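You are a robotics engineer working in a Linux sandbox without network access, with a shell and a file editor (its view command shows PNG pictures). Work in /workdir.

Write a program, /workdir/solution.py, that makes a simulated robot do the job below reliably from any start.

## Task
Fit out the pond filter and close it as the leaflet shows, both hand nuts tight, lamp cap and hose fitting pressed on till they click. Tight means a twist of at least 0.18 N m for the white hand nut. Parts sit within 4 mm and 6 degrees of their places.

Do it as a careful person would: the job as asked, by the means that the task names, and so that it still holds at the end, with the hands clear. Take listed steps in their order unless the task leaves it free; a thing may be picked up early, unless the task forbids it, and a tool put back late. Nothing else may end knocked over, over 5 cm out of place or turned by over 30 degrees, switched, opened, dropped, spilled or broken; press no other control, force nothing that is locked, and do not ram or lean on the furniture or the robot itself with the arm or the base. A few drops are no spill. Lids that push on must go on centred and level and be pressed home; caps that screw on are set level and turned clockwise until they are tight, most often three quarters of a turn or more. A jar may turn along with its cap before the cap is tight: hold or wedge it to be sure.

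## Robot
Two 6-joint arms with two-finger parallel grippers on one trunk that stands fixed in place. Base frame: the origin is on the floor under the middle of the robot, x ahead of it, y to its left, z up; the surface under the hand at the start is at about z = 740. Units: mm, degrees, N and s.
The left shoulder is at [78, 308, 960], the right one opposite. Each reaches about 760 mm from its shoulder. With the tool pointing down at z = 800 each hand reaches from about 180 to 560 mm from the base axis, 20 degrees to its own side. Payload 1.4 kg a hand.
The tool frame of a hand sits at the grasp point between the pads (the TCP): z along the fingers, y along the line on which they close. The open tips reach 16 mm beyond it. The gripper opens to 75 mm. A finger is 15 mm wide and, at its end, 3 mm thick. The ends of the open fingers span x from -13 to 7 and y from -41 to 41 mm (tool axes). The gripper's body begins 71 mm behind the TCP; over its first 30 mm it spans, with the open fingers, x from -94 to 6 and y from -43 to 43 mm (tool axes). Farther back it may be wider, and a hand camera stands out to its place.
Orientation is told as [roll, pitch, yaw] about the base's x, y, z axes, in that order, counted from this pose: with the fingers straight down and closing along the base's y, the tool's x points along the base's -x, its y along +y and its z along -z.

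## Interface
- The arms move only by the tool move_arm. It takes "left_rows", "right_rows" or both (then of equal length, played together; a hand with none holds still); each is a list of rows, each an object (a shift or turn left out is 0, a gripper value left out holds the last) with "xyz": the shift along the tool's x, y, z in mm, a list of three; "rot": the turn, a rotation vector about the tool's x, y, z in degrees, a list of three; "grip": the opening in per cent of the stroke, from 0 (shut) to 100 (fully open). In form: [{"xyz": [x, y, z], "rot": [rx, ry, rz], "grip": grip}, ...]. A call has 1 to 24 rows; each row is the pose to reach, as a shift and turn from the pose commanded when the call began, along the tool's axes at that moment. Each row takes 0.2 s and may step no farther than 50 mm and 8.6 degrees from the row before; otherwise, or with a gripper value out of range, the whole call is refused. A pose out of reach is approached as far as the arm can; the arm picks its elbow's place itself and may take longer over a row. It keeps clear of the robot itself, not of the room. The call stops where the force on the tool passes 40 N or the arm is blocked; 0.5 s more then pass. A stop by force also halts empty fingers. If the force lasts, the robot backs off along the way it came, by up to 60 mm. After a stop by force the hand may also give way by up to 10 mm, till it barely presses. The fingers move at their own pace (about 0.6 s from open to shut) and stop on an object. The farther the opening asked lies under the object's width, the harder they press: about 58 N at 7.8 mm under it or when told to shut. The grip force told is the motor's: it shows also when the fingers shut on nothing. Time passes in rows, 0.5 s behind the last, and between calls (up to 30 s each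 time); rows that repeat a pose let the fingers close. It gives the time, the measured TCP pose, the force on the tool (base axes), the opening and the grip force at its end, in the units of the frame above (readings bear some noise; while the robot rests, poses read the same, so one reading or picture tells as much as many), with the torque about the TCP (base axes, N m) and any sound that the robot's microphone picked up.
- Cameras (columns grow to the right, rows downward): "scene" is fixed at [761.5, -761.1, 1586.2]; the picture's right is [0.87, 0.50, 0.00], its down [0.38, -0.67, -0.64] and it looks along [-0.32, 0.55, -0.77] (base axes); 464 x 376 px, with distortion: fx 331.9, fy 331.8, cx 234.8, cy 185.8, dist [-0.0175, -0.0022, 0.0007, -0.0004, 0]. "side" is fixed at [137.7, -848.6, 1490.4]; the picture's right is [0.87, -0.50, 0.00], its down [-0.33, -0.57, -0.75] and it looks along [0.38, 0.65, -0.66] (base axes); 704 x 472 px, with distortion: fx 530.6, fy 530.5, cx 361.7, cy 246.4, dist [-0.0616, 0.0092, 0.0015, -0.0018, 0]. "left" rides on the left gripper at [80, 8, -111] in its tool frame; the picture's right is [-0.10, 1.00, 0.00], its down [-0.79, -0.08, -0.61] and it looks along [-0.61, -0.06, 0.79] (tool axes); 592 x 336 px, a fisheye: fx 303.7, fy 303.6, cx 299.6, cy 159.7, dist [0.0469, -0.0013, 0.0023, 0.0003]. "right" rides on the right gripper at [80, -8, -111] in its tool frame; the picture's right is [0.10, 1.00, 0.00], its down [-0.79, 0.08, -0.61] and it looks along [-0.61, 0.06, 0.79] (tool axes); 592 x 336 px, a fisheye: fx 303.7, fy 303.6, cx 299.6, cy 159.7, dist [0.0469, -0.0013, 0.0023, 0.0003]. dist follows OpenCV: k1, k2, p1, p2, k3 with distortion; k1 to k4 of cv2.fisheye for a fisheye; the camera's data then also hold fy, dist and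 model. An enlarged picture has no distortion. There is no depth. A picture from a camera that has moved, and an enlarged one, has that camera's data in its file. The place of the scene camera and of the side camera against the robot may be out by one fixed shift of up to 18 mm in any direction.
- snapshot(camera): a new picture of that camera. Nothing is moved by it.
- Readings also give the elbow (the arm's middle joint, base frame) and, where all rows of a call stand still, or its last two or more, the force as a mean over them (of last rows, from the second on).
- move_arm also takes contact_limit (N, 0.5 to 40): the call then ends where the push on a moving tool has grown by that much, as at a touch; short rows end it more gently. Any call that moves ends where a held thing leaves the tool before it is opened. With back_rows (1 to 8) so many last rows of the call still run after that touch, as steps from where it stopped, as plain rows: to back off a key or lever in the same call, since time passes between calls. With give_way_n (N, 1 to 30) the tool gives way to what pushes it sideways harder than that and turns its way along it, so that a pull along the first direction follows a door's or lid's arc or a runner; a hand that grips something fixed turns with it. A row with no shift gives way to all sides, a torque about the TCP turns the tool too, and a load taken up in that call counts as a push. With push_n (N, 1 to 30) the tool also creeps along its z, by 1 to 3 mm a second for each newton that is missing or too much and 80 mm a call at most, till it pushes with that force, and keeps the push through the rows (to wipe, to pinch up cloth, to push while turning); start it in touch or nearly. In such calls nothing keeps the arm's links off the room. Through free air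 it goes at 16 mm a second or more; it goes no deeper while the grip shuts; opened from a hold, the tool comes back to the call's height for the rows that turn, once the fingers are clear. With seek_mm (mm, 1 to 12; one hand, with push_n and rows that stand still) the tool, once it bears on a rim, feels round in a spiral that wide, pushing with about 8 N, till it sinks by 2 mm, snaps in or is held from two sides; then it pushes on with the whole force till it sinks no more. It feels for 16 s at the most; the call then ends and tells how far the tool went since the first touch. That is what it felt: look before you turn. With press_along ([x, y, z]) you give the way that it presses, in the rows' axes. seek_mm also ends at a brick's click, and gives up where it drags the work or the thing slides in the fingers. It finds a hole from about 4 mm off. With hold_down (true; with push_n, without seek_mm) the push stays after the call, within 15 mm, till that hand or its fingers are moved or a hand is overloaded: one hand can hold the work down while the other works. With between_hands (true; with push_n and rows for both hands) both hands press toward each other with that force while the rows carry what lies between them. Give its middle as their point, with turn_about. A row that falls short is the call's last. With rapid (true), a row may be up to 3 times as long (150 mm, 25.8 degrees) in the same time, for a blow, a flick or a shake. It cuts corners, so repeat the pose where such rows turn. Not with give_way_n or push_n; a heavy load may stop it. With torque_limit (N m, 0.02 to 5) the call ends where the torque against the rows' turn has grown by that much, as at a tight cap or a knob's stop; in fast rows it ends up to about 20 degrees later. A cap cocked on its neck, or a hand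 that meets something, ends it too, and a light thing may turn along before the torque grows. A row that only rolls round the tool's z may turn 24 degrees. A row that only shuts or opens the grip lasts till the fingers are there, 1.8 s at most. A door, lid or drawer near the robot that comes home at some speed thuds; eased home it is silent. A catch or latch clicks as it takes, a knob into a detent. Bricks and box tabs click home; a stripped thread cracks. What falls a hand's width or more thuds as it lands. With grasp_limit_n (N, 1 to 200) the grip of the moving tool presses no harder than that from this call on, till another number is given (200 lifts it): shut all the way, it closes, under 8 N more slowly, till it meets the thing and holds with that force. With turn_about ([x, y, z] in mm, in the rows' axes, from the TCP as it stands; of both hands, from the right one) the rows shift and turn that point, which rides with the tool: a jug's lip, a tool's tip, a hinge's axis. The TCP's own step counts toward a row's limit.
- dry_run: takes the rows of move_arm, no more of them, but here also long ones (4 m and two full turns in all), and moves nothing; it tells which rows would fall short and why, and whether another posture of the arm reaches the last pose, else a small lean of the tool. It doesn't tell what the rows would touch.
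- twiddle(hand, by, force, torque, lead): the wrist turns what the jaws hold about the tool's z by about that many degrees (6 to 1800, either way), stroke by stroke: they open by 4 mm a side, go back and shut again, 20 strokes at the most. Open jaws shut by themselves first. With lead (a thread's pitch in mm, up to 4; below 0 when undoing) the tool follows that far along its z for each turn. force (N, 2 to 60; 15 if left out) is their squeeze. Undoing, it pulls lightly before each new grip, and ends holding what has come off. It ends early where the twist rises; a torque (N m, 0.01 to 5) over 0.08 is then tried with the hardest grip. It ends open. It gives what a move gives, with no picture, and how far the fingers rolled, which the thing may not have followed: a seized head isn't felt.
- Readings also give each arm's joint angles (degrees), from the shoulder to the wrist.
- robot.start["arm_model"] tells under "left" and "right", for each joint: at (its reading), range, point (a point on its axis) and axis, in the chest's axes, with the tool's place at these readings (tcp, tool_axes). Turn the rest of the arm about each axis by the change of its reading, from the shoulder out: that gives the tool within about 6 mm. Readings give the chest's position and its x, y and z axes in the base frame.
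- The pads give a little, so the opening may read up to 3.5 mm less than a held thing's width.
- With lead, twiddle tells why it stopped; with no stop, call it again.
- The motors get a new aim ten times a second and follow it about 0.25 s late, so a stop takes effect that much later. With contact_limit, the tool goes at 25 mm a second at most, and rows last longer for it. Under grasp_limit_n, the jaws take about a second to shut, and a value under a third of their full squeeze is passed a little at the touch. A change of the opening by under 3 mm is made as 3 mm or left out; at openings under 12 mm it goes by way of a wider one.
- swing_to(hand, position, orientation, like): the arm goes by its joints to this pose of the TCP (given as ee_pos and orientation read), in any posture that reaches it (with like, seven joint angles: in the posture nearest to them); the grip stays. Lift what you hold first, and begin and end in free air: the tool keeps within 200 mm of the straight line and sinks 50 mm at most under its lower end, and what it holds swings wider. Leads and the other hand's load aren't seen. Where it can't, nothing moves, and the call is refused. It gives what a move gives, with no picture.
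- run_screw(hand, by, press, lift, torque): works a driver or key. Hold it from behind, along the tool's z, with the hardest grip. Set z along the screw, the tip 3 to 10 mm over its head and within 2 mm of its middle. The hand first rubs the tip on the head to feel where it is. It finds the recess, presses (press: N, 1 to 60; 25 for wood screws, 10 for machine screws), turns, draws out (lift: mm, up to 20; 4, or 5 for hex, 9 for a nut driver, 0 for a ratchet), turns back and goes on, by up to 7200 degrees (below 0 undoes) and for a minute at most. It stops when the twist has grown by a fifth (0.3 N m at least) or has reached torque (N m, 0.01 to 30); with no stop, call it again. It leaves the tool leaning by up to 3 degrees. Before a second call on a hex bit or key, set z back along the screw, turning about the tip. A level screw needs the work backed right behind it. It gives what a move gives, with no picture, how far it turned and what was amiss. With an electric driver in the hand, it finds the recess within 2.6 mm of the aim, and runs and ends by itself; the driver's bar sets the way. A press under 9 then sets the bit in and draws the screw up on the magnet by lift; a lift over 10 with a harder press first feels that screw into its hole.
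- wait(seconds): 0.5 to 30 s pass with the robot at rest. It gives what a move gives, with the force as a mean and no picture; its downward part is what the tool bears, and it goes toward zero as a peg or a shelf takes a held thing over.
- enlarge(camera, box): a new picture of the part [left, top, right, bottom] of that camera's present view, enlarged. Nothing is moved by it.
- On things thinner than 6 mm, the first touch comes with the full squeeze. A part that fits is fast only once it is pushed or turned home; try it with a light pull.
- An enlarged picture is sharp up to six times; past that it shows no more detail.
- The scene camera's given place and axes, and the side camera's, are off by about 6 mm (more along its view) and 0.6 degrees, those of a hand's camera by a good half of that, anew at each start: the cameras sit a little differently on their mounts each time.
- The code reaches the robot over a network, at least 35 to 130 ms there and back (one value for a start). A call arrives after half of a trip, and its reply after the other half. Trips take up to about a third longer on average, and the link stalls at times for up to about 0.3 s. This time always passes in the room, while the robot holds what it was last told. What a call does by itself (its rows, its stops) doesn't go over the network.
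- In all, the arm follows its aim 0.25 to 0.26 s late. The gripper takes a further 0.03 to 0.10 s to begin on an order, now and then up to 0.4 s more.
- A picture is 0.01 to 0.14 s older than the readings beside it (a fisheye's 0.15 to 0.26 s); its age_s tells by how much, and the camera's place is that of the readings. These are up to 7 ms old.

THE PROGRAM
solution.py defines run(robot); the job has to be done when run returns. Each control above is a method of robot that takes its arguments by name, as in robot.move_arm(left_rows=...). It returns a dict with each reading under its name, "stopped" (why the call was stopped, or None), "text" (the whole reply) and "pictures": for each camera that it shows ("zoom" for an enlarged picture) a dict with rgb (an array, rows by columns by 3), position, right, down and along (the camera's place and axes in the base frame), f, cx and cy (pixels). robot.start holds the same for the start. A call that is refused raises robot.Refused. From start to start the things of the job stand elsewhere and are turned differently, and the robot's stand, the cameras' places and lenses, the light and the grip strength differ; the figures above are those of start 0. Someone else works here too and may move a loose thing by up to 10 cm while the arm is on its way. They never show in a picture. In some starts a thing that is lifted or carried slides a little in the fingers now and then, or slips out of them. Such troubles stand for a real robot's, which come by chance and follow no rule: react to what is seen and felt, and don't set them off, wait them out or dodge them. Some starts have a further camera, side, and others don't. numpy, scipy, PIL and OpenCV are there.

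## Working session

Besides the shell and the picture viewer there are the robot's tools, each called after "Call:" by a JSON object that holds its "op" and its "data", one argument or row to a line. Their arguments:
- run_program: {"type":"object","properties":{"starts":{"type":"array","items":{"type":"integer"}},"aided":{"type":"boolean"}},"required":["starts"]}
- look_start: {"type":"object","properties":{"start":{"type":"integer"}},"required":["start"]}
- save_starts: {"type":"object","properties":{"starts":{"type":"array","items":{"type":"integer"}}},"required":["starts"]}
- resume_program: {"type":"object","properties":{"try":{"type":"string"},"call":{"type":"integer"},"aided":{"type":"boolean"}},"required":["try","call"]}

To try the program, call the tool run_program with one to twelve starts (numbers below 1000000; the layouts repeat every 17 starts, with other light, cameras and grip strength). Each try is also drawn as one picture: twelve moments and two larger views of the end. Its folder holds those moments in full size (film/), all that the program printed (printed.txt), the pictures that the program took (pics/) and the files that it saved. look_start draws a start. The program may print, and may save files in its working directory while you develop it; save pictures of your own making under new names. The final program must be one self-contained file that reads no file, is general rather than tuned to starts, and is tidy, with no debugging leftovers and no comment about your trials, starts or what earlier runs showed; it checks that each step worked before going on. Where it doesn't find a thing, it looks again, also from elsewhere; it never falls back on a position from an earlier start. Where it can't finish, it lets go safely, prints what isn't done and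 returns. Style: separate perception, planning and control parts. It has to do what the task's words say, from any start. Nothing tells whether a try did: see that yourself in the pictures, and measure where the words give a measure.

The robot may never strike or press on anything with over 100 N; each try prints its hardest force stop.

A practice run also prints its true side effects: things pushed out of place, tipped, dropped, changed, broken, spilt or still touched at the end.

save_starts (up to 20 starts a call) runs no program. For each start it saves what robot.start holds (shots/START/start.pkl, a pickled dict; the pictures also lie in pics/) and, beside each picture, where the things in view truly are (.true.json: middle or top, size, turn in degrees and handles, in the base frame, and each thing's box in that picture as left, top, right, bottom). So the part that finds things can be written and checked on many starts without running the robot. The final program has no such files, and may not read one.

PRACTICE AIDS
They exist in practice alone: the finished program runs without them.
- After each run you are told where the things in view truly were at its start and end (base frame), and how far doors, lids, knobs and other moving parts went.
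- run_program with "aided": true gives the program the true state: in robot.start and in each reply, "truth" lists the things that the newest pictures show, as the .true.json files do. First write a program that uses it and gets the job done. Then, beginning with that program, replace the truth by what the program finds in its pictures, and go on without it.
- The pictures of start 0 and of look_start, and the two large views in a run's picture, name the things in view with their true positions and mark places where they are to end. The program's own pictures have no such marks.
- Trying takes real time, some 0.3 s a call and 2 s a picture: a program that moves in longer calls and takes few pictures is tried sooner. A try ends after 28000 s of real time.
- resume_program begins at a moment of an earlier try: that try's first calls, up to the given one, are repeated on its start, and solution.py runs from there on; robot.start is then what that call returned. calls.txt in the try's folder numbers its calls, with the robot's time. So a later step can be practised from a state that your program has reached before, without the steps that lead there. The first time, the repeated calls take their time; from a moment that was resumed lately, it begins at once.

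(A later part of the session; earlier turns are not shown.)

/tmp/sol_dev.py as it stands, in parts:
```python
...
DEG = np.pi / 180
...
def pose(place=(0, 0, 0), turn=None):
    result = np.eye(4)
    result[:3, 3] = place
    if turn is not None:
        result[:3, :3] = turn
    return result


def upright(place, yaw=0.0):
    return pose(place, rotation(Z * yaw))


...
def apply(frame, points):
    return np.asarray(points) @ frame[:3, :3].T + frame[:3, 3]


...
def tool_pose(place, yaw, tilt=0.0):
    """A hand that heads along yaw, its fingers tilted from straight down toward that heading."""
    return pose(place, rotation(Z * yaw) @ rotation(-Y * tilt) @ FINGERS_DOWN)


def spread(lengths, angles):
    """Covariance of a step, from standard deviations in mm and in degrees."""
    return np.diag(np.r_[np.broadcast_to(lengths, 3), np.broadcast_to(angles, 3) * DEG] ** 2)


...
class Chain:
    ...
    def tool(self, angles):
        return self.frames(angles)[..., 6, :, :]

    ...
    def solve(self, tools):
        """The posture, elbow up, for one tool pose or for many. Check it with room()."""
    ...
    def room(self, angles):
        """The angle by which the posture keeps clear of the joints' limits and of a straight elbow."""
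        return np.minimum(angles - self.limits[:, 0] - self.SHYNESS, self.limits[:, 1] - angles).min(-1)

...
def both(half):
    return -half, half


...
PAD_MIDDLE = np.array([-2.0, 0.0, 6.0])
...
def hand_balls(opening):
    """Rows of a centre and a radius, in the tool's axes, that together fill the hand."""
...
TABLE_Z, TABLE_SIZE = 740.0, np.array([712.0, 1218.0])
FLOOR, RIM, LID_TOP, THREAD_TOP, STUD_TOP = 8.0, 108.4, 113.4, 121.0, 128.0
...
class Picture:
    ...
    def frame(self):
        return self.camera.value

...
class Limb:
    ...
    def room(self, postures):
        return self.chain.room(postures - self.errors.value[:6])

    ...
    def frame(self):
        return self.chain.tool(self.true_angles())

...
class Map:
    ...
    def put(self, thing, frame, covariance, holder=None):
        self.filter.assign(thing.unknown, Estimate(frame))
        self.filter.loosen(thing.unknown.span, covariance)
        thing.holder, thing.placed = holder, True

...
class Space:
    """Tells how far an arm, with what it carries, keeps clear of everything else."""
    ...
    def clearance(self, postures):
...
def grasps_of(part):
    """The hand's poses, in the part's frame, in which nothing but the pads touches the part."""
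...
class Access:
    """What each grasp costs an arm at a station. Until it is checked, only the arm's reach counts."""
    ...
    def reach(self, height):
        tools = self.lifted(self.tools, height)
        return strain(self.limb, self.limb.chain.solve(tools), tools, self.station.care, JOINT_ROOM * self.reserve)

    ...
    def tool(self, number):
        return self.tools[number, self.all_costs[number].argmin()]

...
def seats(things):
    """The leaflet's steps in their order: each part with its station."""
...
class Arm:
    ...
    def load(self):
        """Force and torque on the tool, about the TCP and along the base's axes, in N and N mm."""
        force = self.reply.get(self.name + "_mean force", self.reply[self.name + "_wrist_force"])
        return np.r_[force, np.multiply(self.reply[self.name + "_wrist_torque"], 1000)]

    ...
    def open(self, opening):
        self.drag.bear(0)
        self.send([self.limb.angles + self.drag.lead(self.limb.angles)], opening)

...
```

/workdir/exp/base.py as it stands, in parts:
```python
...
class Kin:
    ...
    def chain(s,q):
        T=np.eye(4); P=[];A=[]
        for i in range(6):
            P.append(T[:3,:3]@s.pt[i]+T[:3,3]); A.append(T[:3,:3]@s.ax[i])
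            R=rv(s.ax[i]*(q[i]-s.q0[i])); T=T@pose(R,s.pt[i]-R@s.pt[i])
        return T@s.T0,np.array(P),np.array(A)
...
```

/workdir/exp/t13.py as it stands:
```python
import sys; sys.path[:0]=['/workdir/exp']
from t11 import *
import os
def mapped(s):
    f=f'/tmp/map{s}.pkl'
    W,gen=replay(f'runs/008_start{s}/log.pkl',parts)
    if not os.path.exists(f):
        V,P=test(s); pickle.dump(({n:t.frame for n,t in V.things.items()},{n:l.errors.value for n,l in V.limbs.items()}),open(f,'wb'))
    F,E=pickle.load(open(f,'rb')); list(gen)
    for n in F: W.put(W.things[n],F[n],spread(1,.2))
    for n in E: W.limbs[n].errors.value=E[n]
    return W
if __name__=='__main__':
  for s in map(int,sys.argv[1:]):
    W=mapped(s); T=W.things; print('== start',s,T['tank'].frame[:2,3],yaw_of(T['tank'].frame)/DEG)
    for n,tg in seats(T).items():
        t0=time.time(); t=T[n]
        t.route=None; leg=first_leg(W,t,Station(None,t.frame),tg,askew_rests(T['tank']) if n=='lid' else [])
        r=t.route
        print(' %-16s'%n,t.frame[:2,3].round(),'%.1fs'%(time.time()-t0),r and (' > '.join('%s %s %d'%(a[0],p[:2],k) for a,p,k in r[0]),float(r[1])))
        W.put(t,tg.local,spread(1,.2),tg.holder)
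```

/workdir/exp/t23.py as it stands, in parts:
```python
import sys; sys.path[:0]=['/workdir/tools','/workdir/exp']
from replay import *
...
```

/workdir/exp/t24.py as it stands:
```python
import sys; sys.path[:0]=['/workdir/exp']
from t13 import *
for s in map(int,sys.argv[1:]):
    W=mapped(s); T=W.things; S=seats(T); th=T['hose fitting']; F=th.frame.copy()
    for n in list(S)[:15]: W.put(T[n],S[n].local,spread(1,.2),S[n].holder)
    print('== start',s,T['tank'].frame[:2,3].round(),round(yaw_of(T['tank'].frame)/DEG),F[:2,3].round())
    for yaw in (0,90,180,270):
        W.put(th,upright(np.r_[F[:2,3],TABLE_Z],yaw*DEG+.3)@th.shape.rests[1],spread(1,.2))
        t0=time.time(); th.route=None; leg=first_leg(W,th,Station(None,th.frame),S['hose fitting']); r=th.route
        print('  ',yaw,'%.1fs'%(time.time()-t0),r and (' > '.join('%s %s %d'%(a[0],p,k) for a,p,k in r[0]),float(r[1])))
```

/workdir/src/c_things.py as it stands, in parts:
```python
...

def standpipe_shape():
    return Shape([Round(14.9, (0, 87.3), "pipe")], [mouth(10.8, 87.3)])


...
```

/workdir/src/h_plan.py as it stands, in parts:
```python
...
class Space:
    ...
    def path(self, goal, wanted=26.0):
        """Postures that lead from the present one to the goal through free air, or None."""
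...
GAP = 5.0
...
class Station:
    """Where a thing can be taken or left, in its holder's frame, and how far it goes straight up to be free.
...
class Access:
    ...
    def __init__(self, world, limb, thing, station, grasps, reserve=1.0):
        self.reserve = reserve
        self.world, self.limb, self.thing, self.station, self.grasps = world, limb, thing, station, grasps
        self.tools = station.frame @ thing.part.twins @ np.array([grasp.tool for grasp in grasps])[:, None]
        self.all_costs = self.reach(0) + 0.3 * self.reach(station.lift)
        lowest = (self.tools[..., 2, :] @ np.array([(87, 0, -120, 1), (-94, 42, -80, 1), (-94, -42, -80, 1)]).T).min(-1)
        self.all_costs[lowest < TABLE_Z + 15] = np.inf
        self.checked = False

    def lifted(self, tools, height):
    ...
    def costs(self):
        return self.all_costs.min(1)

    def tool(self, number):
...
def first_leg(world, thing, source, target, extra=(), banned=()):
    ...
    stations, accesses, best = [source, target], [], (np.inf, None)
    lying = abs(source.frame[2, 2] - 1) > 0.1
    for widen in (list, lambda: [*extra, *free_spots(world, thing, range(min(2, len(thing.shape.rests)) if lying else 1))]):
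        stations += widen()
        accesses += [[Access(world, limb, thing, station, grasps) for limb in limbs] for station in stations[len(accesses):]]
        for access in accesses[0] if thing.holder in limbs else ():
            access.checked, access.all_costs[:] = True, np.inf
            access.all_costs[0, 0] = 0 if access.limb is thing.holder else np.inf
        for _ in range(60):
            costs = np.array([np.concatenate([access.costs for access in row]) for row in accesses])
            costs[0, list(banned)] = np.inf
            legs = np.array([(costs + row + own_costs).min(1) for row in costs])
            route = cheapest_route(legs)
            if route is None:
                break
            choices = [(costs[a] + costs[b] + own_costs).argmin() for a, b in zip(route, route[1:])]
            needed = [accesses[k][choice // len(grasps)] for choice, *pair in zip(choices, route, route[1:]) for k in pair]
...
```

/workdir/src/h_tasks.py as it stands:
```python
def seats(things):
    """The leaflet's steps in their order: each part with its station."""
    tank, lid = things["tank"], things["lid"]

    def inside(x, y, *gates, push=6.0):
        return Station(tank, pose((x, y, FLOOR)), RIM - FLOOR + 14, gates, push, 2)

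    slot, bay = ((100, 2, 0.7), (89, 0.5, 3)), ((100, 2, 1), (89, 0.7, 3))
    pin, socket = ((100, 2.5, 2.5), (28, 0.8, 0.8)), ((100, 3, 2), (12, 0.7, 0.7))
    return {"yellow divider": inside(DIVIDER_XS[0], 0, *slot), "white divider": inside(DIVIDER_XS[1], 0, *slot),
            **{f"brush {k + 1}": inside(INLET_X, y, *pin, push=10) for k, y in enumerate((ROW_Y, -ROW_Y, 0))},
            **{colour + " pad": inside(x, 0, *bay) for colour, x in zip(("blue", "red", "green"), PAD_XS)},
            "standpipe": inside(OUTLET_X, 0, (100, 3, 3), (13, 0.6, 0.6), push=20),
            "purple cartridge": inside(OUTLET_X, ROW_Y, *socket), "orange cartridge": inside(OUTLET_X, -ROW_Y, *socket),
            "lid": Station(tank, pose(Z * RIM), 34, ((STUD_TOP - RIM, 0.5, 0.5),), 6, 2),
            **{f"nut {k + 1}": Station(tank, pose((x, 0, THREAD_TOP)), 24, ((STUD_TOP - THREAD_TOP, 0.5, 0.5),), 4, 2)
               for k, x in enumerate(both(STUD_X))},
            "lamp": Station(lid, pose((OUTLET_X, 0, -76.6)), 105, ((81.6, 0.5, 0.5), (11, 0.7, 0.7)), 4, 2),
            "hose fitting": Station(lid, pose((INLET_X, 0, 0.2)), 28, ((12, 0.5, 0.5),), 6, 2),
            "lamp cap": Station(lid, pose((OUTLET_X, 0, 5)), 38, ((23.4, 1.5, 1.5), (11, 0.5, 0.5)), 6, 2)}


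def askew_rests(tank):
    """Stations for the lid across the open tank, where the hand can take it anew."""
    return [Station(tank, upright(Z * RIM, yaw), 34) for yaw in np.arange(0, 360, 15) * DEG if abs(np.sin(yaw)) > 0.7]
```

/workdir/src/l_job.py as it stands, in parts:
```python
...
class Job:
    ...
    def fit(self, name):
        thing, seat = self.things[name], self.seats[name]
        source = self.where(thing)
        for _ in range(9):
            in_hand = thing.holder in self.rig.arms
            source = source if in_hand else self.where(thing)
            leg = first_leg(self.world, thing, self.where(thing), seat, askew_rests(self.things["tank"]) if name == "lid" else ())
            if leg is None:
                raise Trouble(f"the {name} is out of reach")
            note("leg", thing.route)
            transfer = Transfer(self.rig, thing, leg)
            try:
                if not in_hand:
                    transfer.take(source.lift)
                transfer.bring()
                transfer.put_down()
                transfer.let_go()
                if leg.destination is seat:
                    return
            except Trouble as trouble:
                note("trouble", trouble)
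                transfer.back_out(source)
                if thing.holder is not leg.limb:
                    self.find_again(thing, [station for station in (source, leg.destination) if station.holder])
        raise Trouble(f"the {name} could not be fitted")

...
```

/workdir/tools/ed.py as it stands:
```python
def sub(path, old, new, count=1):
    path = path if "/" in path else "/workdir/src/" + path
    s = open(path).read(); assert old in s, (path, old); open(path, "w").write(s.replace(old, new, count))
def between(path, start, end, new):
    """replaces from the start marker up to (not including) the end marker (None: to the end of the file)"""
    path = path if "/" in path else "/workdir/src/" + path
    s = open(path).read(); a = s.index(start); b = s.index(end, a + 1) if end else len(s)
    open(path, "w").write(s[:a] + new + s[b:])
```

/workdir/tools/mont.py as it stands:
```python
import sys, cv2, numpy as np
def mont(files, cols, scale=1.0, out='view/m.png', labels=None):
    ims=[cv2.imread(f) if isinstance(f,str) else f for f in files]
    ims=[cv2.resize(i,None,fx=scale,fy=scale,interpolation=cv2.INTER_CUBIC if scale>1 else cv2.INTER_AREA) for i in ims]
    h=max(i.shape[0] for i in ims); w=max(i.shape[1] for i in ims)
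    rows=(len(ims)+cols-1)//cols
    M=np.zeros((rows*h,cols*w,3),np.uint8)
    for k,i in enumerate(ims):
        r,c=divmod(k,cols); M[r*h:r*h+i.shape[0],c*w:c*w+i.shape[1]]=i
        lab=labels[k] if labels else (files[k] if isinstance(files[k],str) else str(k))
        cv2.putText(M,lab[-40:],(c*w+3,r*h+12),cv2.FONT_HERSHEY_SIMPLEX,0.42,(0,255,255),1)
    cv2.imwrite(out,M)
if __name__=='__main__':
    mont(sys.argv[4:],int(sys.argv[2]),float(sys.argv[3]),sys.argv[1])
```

```bash
cd /workdir; cat src/d_vision.py
```

```text
# ======================================================================================
# Perception: pictures and model fitting
# ======================================================================================

# Colour of a face that looks up, beside wood of the colour given; the least and the most of that
# brightness that the material shows; how far its hue strays.
MATERIALS = {
    "any": ((128, 128, 128), 1e-3, 1e3, 10.0),
    "wood": ((164, 145, 123), 0.45, 1.35, 0.025),
    "tank": ((128, 148, 138), 0.17, 1.25, 0.03),
    "lid": ((78, 92, 83), 0.4, 1.45, 0.03),
    "label": ((228, 226, 220), 0.45, 1.35, 0.035),
    "steel": ((240, 242, 246), 0.33, 1.3, 0.04),
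    "grey": ((160, 163, 162), 0.4, 1.3, 0.04),
    "pipe": ((162, 166, 168), 0.3, 1.15, 0.03),
    "white": ((246, 244, 241), 0.42, 1.3, 0.035),
    "glass": ((205, 208, 223), 0.5, 1.3, 0.035),
    "black": ((31, 32, 35), 0.03, 1.7, 0.1),
    "dark": ((83, 84, 86), 0.3, 1.35, 0.04),
    "hand": ((92, 91, 92), 0.2, 1.7, 0.04),
    "yellow": ((245, 208, 85), 0.33, 1.2, 0.06),
    "orange": ((224, 131, 70), 0.4, 1.3, 0.06),
    "purple": ((116, 88, 152), 0.35, 1.5, 0.06),
    "red": ((174, 66, 60), 0.25, 1.3, 0.08),
    "green": ((72, 130, 81), 0.22, 1.35, 0.07),
    "blue": ((57, 90, 157), 0.3, 1.35, 0.07),
    "red tab": ((202, 104, 97), 0.4, 1.3, 0.08),
    "green tab": ((109, 165, 116), 0.4, 1.3, 0.06),
    "blue tab": ((93, 125, 187), 0.4, 1.3, 0.06),
    "rack": ((100, 80, 66), 0.3, 1.4, 0.055),
}
MATERIAL_INDEX = {name: index for index, name in enumerate(MATERIALS)}
COLOURS, DIMMEST, BRIGHTEST, HUE_SPREAD = (np.array(column, np.float32) for column in zip(*MATERIALS.values()))
ANY, HAND = MATERIAL_INDEX["any"], MATERIAL_INDEX["hand"]


def likeness(colours, materials):
    """How well colours fit materials, from 0 to 1, whatever the shade."""
    wanted = COLOURS[materials]
    level = (colours * wanted).sum(-1) / (wanted * wanted).sum(-1)
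    stray = ((colours - level[..., None] * wanted) ** 2).sum(-1)
    stray /= 16 + HUE_SPREAD[materials] ** 2 * (colours * colours).sum(-1)
    level = np.maximum(level, 1e-3)
    beyond = np.log(np.maximum(1, np.maximum(DIMMEST[materials] / level, level / BRIGHTEST[materials])))
    return 1 / (1 + stray / 3 + (beyond / 0.25) ** 2) ** 2


def shaded(materials, normals):
    return COLOURS[materials] * (0.62 + 0.38 * np.clip(normals[:, 2:], -0.5, 1))


def cast(bodies, origin, directions):
    """Depth, material, normal and body number of what each ray meets first."""
    count = len(directions)
    depth, material = np.full(count, np.inf), np.full(count, ANY)
    normal, owner = np.zeros((count, 3)), np.full(count, -1)
    for number, (shape, frame) in enumerate(bodies):
        eye, rays = apply(inverse(frame), origin), directions @ frame[:3, :3]
        middle = shape.centre - eye
        near = np.flatnonzero(middle @ middle - (rays @ middle) ** 2 < (shape.radius + 1) ** 2)
        rays = rays[near]
        for solid in shape.seen if len(near) else ():
            middle = solid.centre - eye
            some = np.flatnonzero(middle @ middle - (rays @ middle) ** 2 < solid.radius ** 2)
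            if not len(some):
                continue
            slope = rays[some] @ solid.normals.T + 1e-12
            reach = (solid.offsets - solid.normals @ eye) / slope
            entries = np.where(slope < 0, reach, -np.inf)
            entry, which = entries.max(1), near[some]
            hit = (entry > 0) & (entry < np.where(slope > 0, reach, np.inf).min(1)) & (entry < depth[which])
            which = which[hit]
            depth[which], material[which], owner[which] = entry[hit], MATERIAL_INDEX[solid.material], number
            normal[which] = solid.normals[entries[hit].argmax(1)] @ frame[:3, :3].T
    return depth, material, normal, owner


class Picture:
    """A picture without distortion. Its frame is the best guess of where the camera truly was."""

    def __init__(self, data):
        self.raw = data["rgb"]
        self.rgb = self.raw.astype(np.float32)
        self.size = np.array(self.raw.shape[1::-1])
        self.focal, self.middle = data["f"], np.array([data["cx"], data["cy"]])
        left, _, right = np.linalg.svd(np.column_stack([data["right"], data["down"], data["along"]]))
        self.told = pose(data["position"], left @ right)
        self.camera = Unknown(self.told, None)

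    @property
    def frame(self):
        return self.camera.value

    def pixels(self, local):
        return local[..., :2] / np.maximum(local[..., 2:], 1.0) * self.focal + self.middle

    def project(self, points):
        return self.pixels(apply(inverse(self.frame), points))

    def rays(self, pixels):
        return unit(np.c_[(pixels - self.middle) / self.focal, np.ones(len(pixels))]) @ self.frame[:3, :3].T

    def shows(self, pixels, margin=2):
        return ((pixels >= margin) & (pixels <= self.size - 1 - margin)).all(-1)

    def cast(self, bodies, pixels):
        return cast(bodies, self.frame[:3, 3], self.rays(pixels))

    def sample(self, image, pixels):
        """The image's values at a two-dimensional array of pixels."""
        return cv2.remap(image, pixels.astype(np.float32), None, cv2.INTER_LINEAR, borderMode=cv2.BORDER_REPLICATE)

    def grid(self, count):
        shares = (np.arange(count) + 0.5) / count
        return np.stack(np.meshgrid(shares, shares), -1).reshape(-1, 2) * self.size

    def balance(self, bodies):
        """Takes out exposure and colour cast by comparing the picture with what it should show."""
        pixels = self.grid(28)
        _, material, normal, _ = self.cast(bodies, pixels)
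        seen = self.sample(cv2.blur(self.raw, (5, 5)), pixels[None])[0].astype(float)
        usable = np.isin(material, [MATERIAL_INDEX[name] for name in ("wood", "tank", "lid")])
        usable &= (normal[:, 2] > 0.7) & (seen.max(1) < 250) & (seen.min(1) > 8)
        if usable.sum() < 12:
            return
        ratios = np.log(COLOURS[material[usable]] / seen[usable])
        casts = ratios - ratios.mean(1, keepdims=True)
        support = (np.linalg.norm(casts[:, None] - casts, axis=2) < 0.05).sum(1)
        support = support * np.exp(-(casts ** 2).sum(1) / 0.06)
        agreeing = np.linalg.norm(casts - casts[support.argmax()], axis=1) < 0.07
        gain = np.median(casts[agreeing], axis=0) + np.percentile(ratios[agreeing].mean(1), 35)
        self.rgb = np.minimum(self.raw * np.exp(gain).astype(np.float32), 300)


def fisheye_box(lens, camera, points, most=340):
    """The part of a hand camera's view that shows the points, or as many of them as a box so wide can."""
    local = apply(inverse(camera), points)
    off_axis = np.arctan2(np.hypot(local[:, 0], local[:, 1]), local[:, 2])
    bent = off_axis * (1 + sum(k * off_axis ** (2 * power + 2) for power, k in enumerate(lens["dist"])))
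    size = np.array(lens["rgb"].shape[1::-1])
    pixels = np.clip(unit(local[:, :2]) * bent[:, None] * lens["f"] + (lens["cx"], lens["cy"]), 0, size)
    half = np.clip(np.ptp(pixels, axis=0) / 2 + 10, 45, most / 2)
    middle = np.clip((pixels.min(0) + pixels.max(0)) / 2, np.minimum(half, size / 2), np.maximum(size - half, size / 2))
    return np.clip(np.r_[middle - half, middle + half], 0, np.r_[size, size]).astype(int).tolist()


class Outline:
    """The edges of one body that a picture should show, with what lies to either side of them."""

    def __init__(self, picture, shape, frame, others, spacing=5.0, most=500):
        self.picture = picture
        view = inverse(picture.frame) @ frame
        edges = shape.edges(inverse(view)[:3, 3])
        local = apply(view, edges[:, :3])
        pixels = picture.pixels(local)
        way = picture.pixels(local + 0.1 * edges[:, 3:] @ view[:3, :3].T) - pixels
        keep = np.flatnonzero(picture.shows(pixels, 4) & (local[:, 2] > 30))
        run = np.cumsum(np.minimum(10 * np.linalg.norm(way[keep], axis=1), 4 * spacing))
        spacing = max(spacing, run[-1] / (4 * most)) if len(run) else spacing
        keep = keep[np.flatnonzero(np.diff(run // spacing, prepend=-1))]
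        pixels, across = pixels[keep], unit(way[keep]) @ [[0, 1], [-1, 0]]
        distance = np.linalg.norm(local[keep], axis=1)
        aside = across * np.maximum(1.5, 0.5 * picture.focal / distance)[:, None]
        hits = picture.cast([(shape, frame)] + others, np.vstack([pixels - aside, pixels + aside, pixels]))
        depth, material, normal, owner = (part.reshape(3, len(keep), *part.shape[1:]) for part in hits)
        crease = (normal[0] * normal[1]).sum(1) < 0.7
        visible = (depth[2] > distance - 1.2) & (owner[:2] == 0).any(0)
        visible &= ~((owner[:2] != 0) & (depth[:2] < distance - 3)).any(0)
        visible &= (material[0] != material[1]) | (crease & (material[0] != ANY))
        self.points, self.across = edges[keep[visible], :3], across[visible]
        self.materials = material[:2, visible]
        shades = [shaded(material[side, visible], normal[side, visible]).sum(1) for side in (0, 1)]
        self.brightening = np.log(shades[1] / shades[0]) * (self.materials != ANY).all(0)
        self.view = view

    def pixels(self, view):
        return self.picture.pixels(apply(view, self.points))

    def motion(self, view):
        """How a step of the body moves the points in the picture: points by 2 by 6."""
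        local = apply(view, self.points)
        slopes = np.zeros((len(local), 2, 3))
        slopes[:, 0, 0] = slopes[:, 1, 1] = 1
        slopes[:, :, 2] = -local[:, :2] / local[:, 2:]
        slopes = (slopes * (self.picture.focal / local[:, 2, None, None])) @ view[:3, :3]
        return np.concatenate([slopes, np.cross(self.points[:, None], slopes)], axis=2)

    def candidates(self, reach):
        """Along each point's normal: the offsets of the likeliest edges, and their weights."""
        picture = self.picture
        offsets = np.arange(-reach - 3, reach + 3.1, 0.5)
        line = self.pixels(self.view)[:, None] + offsets[:, None] * self.across[:, None]
        along = self.across[:, None, ::-1] * [1, -1]
        profile = np.mean([picture.sample(picture.rgb, line + k * along) for k in (-1.5, -0.5, 0.5, 1.5)], axis=0)
        profile = cv2.GaussianBlur(profile, (5, 1), 1.0)
        slope = np.linalg.norm(profile[:, 2:] - profile[:, :-2], axis=2)
        before, here, after = slope[:, 4:-6], slope[:, 5:-5], slope[:, 6:-4]
        sides = profile[:, 1:-11], profile[:, 11:-1]
        levels = [side.sum(2) + 25 for side in sides]
        strength = (here / (0.012 * (levels[0] + levels[1]) / 2 + 0.8)) ** 2
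        weight = strength / (strength + 1.5) * ((here > before) & (here >= after))
        for side, material in zip(sides, self.materials):
            weight *= 0.08 + 0.92 * likeness(side, material[:, None]) ** 0.5
        crossed = [likeness(side, material[:, None]) for side, material in zip(sides[::-1], self.materials)]
        distinct = (self.materials[0] != self.materials[1])[:, None]
        for fit, material in zip(crossed, self.materials):
            weight *= 1 - 0.4 * fit * distinct * (material != ANY)[:, None]
        wrong = (np.abs(self.brightening) > 0.3)[:, None] & (self.brightening[:, None] * (levels[1] - levels[0]) < 0)
        weight *= np.where(wrong, np.where(distinct, 0.5, 0.1), 1)
        place = offsets[6:-6] + 0.25 * np.clip((before - after) / (before + after - 2 * here - 1e-6), -1, 1)
        best = np.argsort(-weight, axis=1)[:, :6]
        return np.take_along_axis(place, best, 1), np.take_along_axis(weight, best, 1)

    def region_search(self, covariance, rng):
        """The step within the covariance at which the colours to both sides of the edges fit best."""
        picture = self.picture
        useful = np.flatnonzero(self.materials[0] != self.materials[1])
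        if len(useful) < 8:
            return np.zeros(6)
        useful = useful[np.linspace(0, len(useful) - 1, min(120, len(useful))).astype(int)]
        start, motion = self.pixels(self.view)[useful], self.motion(self.view)[useful]
        materials, across = self.materials[:, useful], self.across[useful]
        maps = {index: likeness(picture.rgb[::2, ::2], index) * (index != ANY) for index in np.unique(materials)}
        size = np.linalg.svd(start - start.mean(0), compute_uv=False)[1] / len(start) ** 0.5
        information = np.linalg.inv(covariance + 1e-10 * np.eye(6))
        steps = rng.multivariate_normal(np.zeros(6), 1.5 * covariance, 1500)
        for stage, share in enumerate((0.35, 0.25, 0.15, 0.1, 0.05)):
            gap = float(np.clip(share * size, 2, 12))
            pixels = start + np.einsum("pij,sj->spi", motion, steps)
            score = -0.002 * np.einsum("si,ij,sj->s", steps, information, steps)
            for index, image in maps.items():
                image = cv2.GaussianBlur(image.astype(np.float32), (0, 0), gap / 4)
                for side, sign in ((0, -1), (1, 1)):
                    own = materials[side] == index
                    if own.any() and index != ANY:
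                        inner, outer = (picture.sample(image, (pixels[:, own] + s * gap * across[own]) / 2)
                                        for s in (sign, -sign))
                        score += (inner - outer).sum(1) / len(useful)
            elite = steps[np.argsort(-score)[:30]]
            noise = rng.multivariate_normal(np.zeros(6), covariance * (0.3 * 0.55 ** stage) ** 2, 570)
            steps = np.vstack([elite, elite[rng.integers(0, 30, 570)] + noise])
        return elite[:5].mean(0)


class Fit:
    """A body's pose as one picture shows it: the frame, its information and the edges' support."""

    def __init__(self, picture, shape, frame, covariance, others):
        self.frame, self.information, self.gradient = frame, np.zeros((6, 6)), np.zeros(6)
        self.support, self.count = 0.0, 0
        rng = np.random.default_rng(0)
        prior = np.linalg.inv(covariance + 1e-10 * np.eye(6))
        for stage in range(4):
            outline = Outline(picture, shape, self.frame, others)
            if len(outline.points) < 10:
                self.support = 0.0
                return
            slopes = np.einsum("pi,pij->pj", outline.across, outline.motion(outline.view))
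            if stage == 0:
                doubt = np.sqrt(np.mean(np.einsum("pi,ij,pj->p", slopes, covariance, slopes)))
                if doubt > 3.5:
                    self.frame = nudged(frame, outline.region_search(covariance, rng))
                continue
            reach = int(np.clip(3 * doubt + 2, 4, 14)) if stage == 1 else 4
            offsets, weights = outline.candidates(reach)
            gone = step_between(frame, self.frame)
            step = self.settle(slopes, offsets, weights, prior, gone, reach if stage == 1 else 0, rng)
            self.frame = nudged(self.frame, step)
        self.outline, self.count = outline, len(slopes)

    def settle(self, slopes, offsets, weights, prior, gone, reach, rng):
        """The step that brings the most edge points onto candidates, from several beginnings."""
        worth = min(1.0, 60 / len(slopes))
        steps = np.zeros((1, 6))
        if reach:
            room = np.linalg.inv(prior + slopes.T @ slopes / len(slopes) * (3 / reach) ** 2)
            steps = np.vstack([steps, rng.multivariate_normal(np.zeros(6), room, 11)])
        for width in ([reach / 3, reach / 4, 2, 1.5] if reach else []) + [1.2, 1.0, 0.8, 0.7, 0.6, 0.6]:
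            misses = offsets - (steps @ slopes.T)[..., None]
            shares = weights * np.exp(-0.5 * (misses / width) ** 2)
            totals = shares.sum(2)
            trust = totals / (totals + 0.08) * worth / width ** 2
            pull = (shares * misses).sum(2) / (totals + 1e-9)
            information = np.einsum("sp,pi,pj->sij", trust, slopes, slopes, optimize=True)
            gradient = (trust * pull) @ slopes
            steps = steps + np.linalg.solve(information + prior, (gradient - (steps + gone) @ prior)[..., None])[..., 0]
        whole = steps + gone
        best = np.argmax(worth * np.log(totals + 0.08).sum(1) - 0.5 * np.einsum("si,ij,sj->s", whole, prior, whole))
        self.information, self.gradient = information[best], prior @ whole[best]
        near = (weights * np.exp(-0.5 * (misses[best] / 1.2) ** 2)).max(1)
        self.support = float(np.minimum(near / 0.3, 1).mean())
        self.misses, self.trust = pull[best], trust[best] * width ** 2 / worth
        return steps[best]
```

View /workdir/view/m.png

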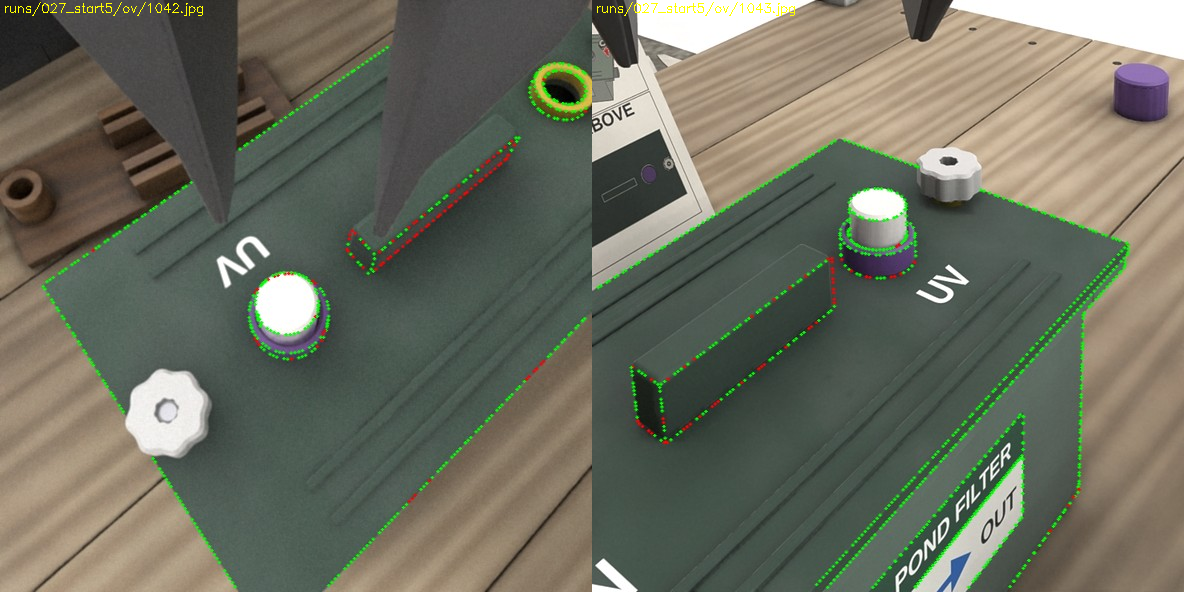

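```bash
cd /workdir; cat > /tmp/e.py <<'E'
import sys; sys.path.insert(0,'/workdir/tools')
from ed import *
sub('h_plan.py','''        lowest = (self.tools[..., 2, :] @ np.array([(87, 0, -120, 1), (-94, 42, -80, 1), (-94, -42, -80, 1)]).T).min(-1)
        self.all_costs[lowest < TABLE_Z + 15] = np.inf
        self.checked = False
''','''        balls = np.array([hand_balls(grasp.width + 2 * GAP).T for grasp in grasps])
        lowest = (self.tools[..., 2, :3] @ balls[:, :3] - balls[:, None, 3]).min(-1) + self.tools[..., 2, 3]
        self.all_costs[lowest < TABLE_Z + 3.5 * reserve - 2] = np.inf
        self.expected = 3 * np.maximum(0, 1 - (lowest - TABLE_Z) / 9)
        self.checked = False
''')
sub('h_plan.py','''        return self.all_costs.min(1)
''','''        return (self.all_costs + self.expected * (not self.checked)).min(1)
''')
sub('h_plan.py','for _ in range(60):','for _ in range(200):')
between('h_tasks.py','def askew_rests',None,'''def spare_stations(things, name):
    """Raised places where a hand can leave a part to take it anew: across the open tank, or on the closed lid."""
    if name == "lid":
        yaws = np.arange(0, 360, 15) * DEG
        return [Station(things["tank"], upright(Z * RIM, yaw), 34) for yaw in yaws if abs(np.sin(yaw)) > 0.7]
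    if name == "hose fitting":
        return [Station(things["lid"], pose((x, y, 5)), 35, care=0.7) for x in (-118, -62, 52, 118) for y in both(35)]
    return []
''')
sub('h_tasks.py','28, ((12, 0.5, 0.5),), 6, 2)','28, ((12, 0.5, 0.5),), 6, 5)')
sub('h_tasks.py','(11, 0.5, 0.5)), 6, 2)}','(11, 0.5, 0.5)), 6, 5)}')
sub('l_job.py','askew_rests(self.things["tank"]) if name == "lid" else ())','spare_stations(self.things, name))')
sub('/workdir/exp/t24.py',"S['hose fitting']);","S['hose fitting'],spare_stations(T,'hose fitting'));")
sub('/workdir/exp/t13.py',"askew_rests(T['tank']) if n=='lid' else []","spare_stations(T,n)")
E
python /tmp/e.py; time python exp/t24.py 0 4 5
```

```text
== start 0 [522. -64.] -109 [ 349. -194.]
   0 4.6s ('r [374. 124. 761.] 33 > l [509.   6. 853.] 67 > l [553.  25. 848.] 30', 36.8)
   90 4.2s ('r [527.  59. 852.] 90 > l [553.  25. 848.] 30', 26.6)
   180 3.5s ('l [ 472. -102.  853.] 90 > l [553.  25. 848.] 30', 28.7)
   270 3.6s ('r [509.   6. 853.] 67 > l [553.  25. 848.] 30', 25.0)
== start 4 [465.  25.] -87 [646. -68.]
   0 3.5s None
   90 2.0s None
   180 2.0s None
   270 3.6s None
== start 5 [412.  40.] -92 [ 212. -377.]
   0 5.2s ('r [379. 103. 852.] 67 > l [415. 135. 847.] 0', 17.6)
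   90 6.8s ('r [ 258. -213.  760.] 10 > r [379. 103. 852.] 67 > l [415. 135. 847.] 0', 27.3)
   180 5.3s ('r [ 258. -213.  760.] 3 > r [379. 103. 852.] 67 > l [415. 135. 847.] 0', 25.5)
   270 5.0s ('r [379. 103. 852.] 67 > l [415. 135. 847.] 0', 17.6)
real	0m50.622s
user	1m8.333s
sys	0m1.064s
```

```bash
cd /workdir; ls shots/4/pics; python tools/mont.py view/m.png 2 1.3 shots/4/pics/*scene.png shots/4/pics/*_right.png
```

```text
000_left.json
000_left.png
000_left.true.json
000_right.json
000_right.png
000_right.true.json
000_scene.json
000_scene.png
000_scene.true.json
000_side.json
000_side.png
000_side.true.json
```

```bash
cd /workdir; python tools/mont.py view/m.png 1 1.7 shots/4/pics/000_side.png
```

```text
(no output)
```

View /workdir/view/m.png

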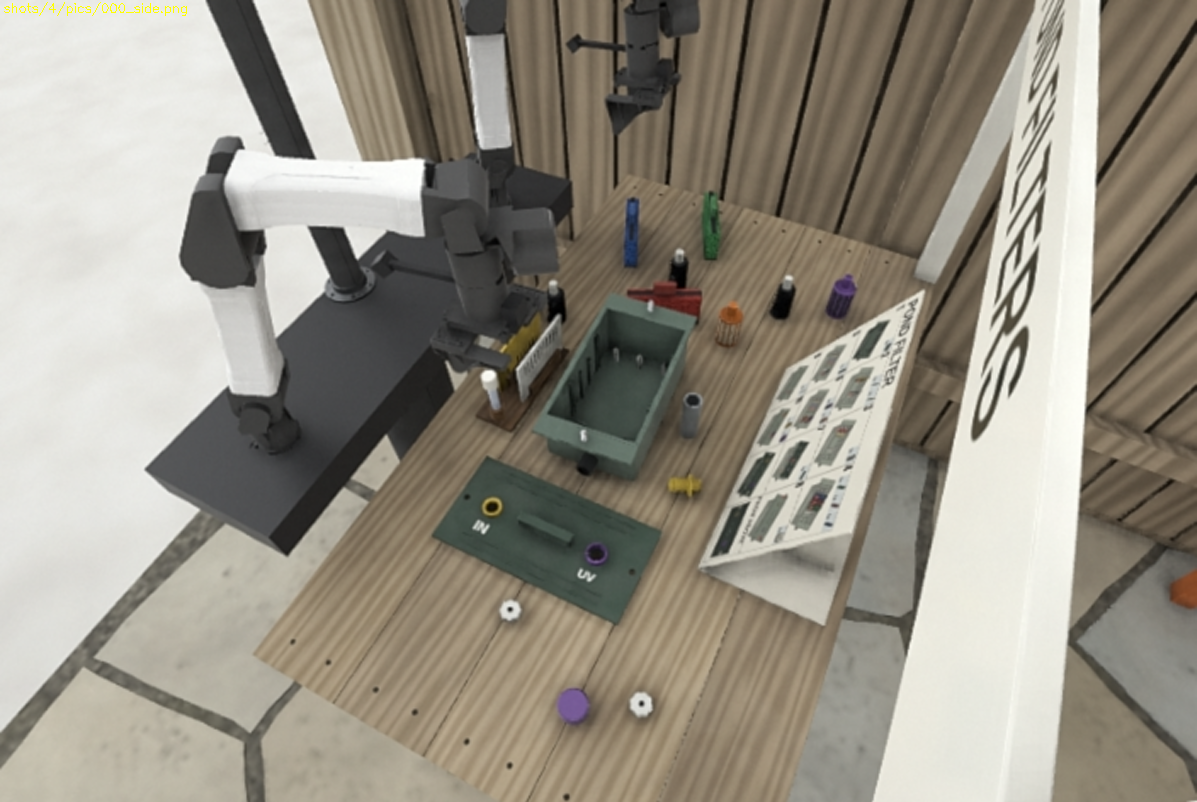

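```bash
cd /workdir; cat > exp/t26.py <<'E'
import sys; sys.path[:0]=['/workdir/exp']
from t13 import *
ang=lambda g:round(np.degrees(np.arctan2(g.tool[0,2],-g.tool[2,2])))
s=4
W=mapped(s); T=W.things; S=seats(T); th=T['hose fitting']; F=th.frame.copy(); G=grasps_of(th.part)
print(F.round(2), T['standpipe'].frame[:3,3], T['leaflet'].frame[:3,3])
for n in list(S)[:15]: W.put(T[n],S[n].local,spread(1,.2),S[n].holder)
l=W.limbs['right']
a=Access(W,l,th,Station(None,F),G)
c=a.reach(0)
print('reach0',np.isfinite(c).sum(),'lift',np.isfinite(a.reach(45)).sum(),'both+table',np.isfinite(a.all_costs).sum())
sp=Space(W,l,33,[th],False,True)
for i,j in zip(*np.nonzero(np.isfinite(a.all_costs))):
    t=a.tools[i,j]; q=l.chain.solve(t); sp=Space(W,l,G[i].width+10,[th],False,True)
    print(G[i].width,round(apply(G[i].tool,PAD_MIDDLE)[2]),ang(G[i]),'lean',round(np.degrees(np.arccos(-t[2,2]))),'head',round(np.degrees(np.arctan2(t[1,2],t[0,2]))),np.degrees(q).round(),round(a.all_costs[i,j],1),sp.clearance(q).round(1))
for tilt in range(20,70,5):
  for head in (21,35,50,65):
    t=tool_pose(apply(F,(0,0,33)),head*DEG,tilt*DEG)@pose(-PAD_MIDDLE-4*Z); q=l.chain.solve(t); print((tilt,head,round(l.room(q)/DEG),round(float(sp.clearance(q)))),end=' ')
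  print()
E
python exp/t26.py
```

```text
[[  0.19   0.27  -0.95 645.51]
 [  0.05  -0.96  -0.26 -68.1 ]
 [ -0.98   0.    -0.2  759.74]
 [  0.     0.     0.     1.  ]] [588.37  32.23 739.62] [696.43  18.44 739.81]
reach0 266 lift 282 both+table 7
23 40 -75 lean 26 head 15 [ 22.  72. -47.  39.  -3.   6.] 1.2 -12.5
23 41 -68 lean 34 head 15 [ 23.  63. -26.  20.  -4.   6.] 1.5 -13.5
23 41 -60 lean 41 head 15 [ 23.  58. -13.   4.  -5.   6.] 2.2 -14.9
23 42 -53 lean 49 head 15 [ 23.  55.  -2. -12.  -6.   5.] 3.0 -21.6
34 15 -68 lean 34 head 15 [ 22.  71. -43.  28.  -4.   6.] 1.5 -12.4
34 15 -60 lean 41 head 15 [ 23.  64. -25.  10.  -5.   6.] 2.2 -11.7
34 15 -53 lean 49 head 15 [ 23.  60. -12.  -6.  -6.   5.] 3.0 -20.8
(20, 21, -15, -19) (20, 35, -15, -6) (20, 50, -15, -10) (20, 65, -15, -12) 
(25, 21, 1, -13) (25, 35, -2, -7) (25, 50, -15, 2) (25, 65, -15, -4) 
(30, 21, 22, -13) (30, 35, 20, -7) (30, 50, 13, 2) (30, 65, -7, 4) 
(35, 21, 35, -12) (35, 35, 33, -8) (35, 50, 27, -1) (35, 65, 14, 3) 
(40, 21, 44, -10) (40, 35, 43, -10) (40, 50, 37, -4) (40, 65, 25, 3) 
(45, 21, 52, -17) (45, 35, 51, -14) (45, 50, 45, -4) (45, 65, 33, 3) 
(50, 21, 59, -22) (50, 35, 57, -18) (50, 50, 51, -8) (50, 65, 39, 2) 
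(55, 21, 62, -28) (55, 35, 62, -27) (55, 50, 57, -15) (55, 65, 45, -2) 
(60, 21, 55, -36) (60, 35, 57, -32) (60, 50, 58, -16) (60, 65, 44, -16) 
(65, 21, 45, -42) (65, 35, 47, -30) (65, 50, 55, -30) (65, 65, 41, -30) 
```

```bash
cd /workdir; grep -h "reply" runs/0[12]*/log.txt | sed 's/^ *[0-9]* *[0-9]* *//' | cut -c1-220 | sed 's/[0-9.]\+/N/g' | sort | uniq -c | sort -rn | head; python - <<'E'
import pickle
f=open('/workdir/runs/027_start5/replies.pkl','rb'); pickle.load(f); r=pickle.load(f)[2]; print(list(r)); print(r['text'][:900])
E
```

```text
      2 reply stopped in row N (left hand): the torque grew by the amount asked; the commanded pose is now the measured one ['stopped in row N (left hand): the torque grew by the amount asked; the commanded pose is now the mea
      1 reply the arm has no room for the strokes ['fingers rolled: N', 'strokes: N', 'stopped: the arm has no room for the strokes']
      1 reply stopped in row N (right hand): the torque grew by the amount asked; the commanded pose is now the measured one ['stopped in row N (right hand): the torque grew by the amount asked; the commanded pose is now the m
      1 reply stopped in row N (right hand): the held thing left the tool; the commanded pose is now the measured one ['stopped in row N (right hand): the held thing left the tool; the commanded pose is now the measured one']
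      1 reply stopped in row N (left hand): the torque grew by the amount asked; the commanded pose is now the measured one ['stopped in row N (left hand): the torque grew by the amount asked; the commanded pose is now the measu
      1 reply stopped in row N (left hand): the held thing left the tool; the commanded pose is now the measured one ['stopped in row N (left hand): the held thing left the tool; the commanded pose is now the measured one']
      1 reply None ['fingers rolled: N', 'strokes: N']
      1 raise Trouble(reply["stopped"])
['stopped', 'text', 'time_s', 'left_ee_pos', 'left_orientation', 'left_wrist_force', 'left_wrist_torque', 'left_gripper_width', 'left_grasp_force', 'left_joint angles', 'left_elbow', 'right_ee_pos', 'right_orientation', 'right_wrist_force', 'right_wrist_torque', 'right_gripper_width', 'right_grasp_force', 'right_joint angles', 'right_elbow', "right joints allow a turn about the tool's z of", 'chest position', 'chest axes', 'pictures']
time_s: 1009.3
left_ee_pos: [419.2, 48.4, 903.2]
left_orientation: [0.2, -8.3, -92.4]
left_wrist_force: [1.4, -1.5, -0.8]
left_wrist_torque: [0.03, 0.02, -0.04]
left_gripper_width: 25.8
left_grasp_force: 0.0
left_joint angles: [37.1, 40.3, 0.0, 66.5, 68.3, 83.3, -55.0]
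left_elbow: [211.9, 185.1, 1161.2]
right_ee_pos: [624.8, -294.0, 811.5]
right_orientation: [1.1, -40.9, -0.1]
right_wrist_force: [-4.6, 0.6, 2.4]
right_wrist_torque: [0.0, 0.1, -0.05]
right_gripper_width: 40.7
right_grasp_force: 0.0
right_joint angles: [0.3, 48.0, 0.0, 82.8, 8.4, 89.2, 0.3]
right_elbow: [276.2, -299.0, 1137.0]
right joints allow a turn about the tool's z of: [120.0, -120.0]
chest position: [-0.0, -0.1, 960.0]
chest axes: [[1.0, 0.0, 0.0], [0.0, 1.0, 0.0], [0.0, 0.0, 1.0]]
```

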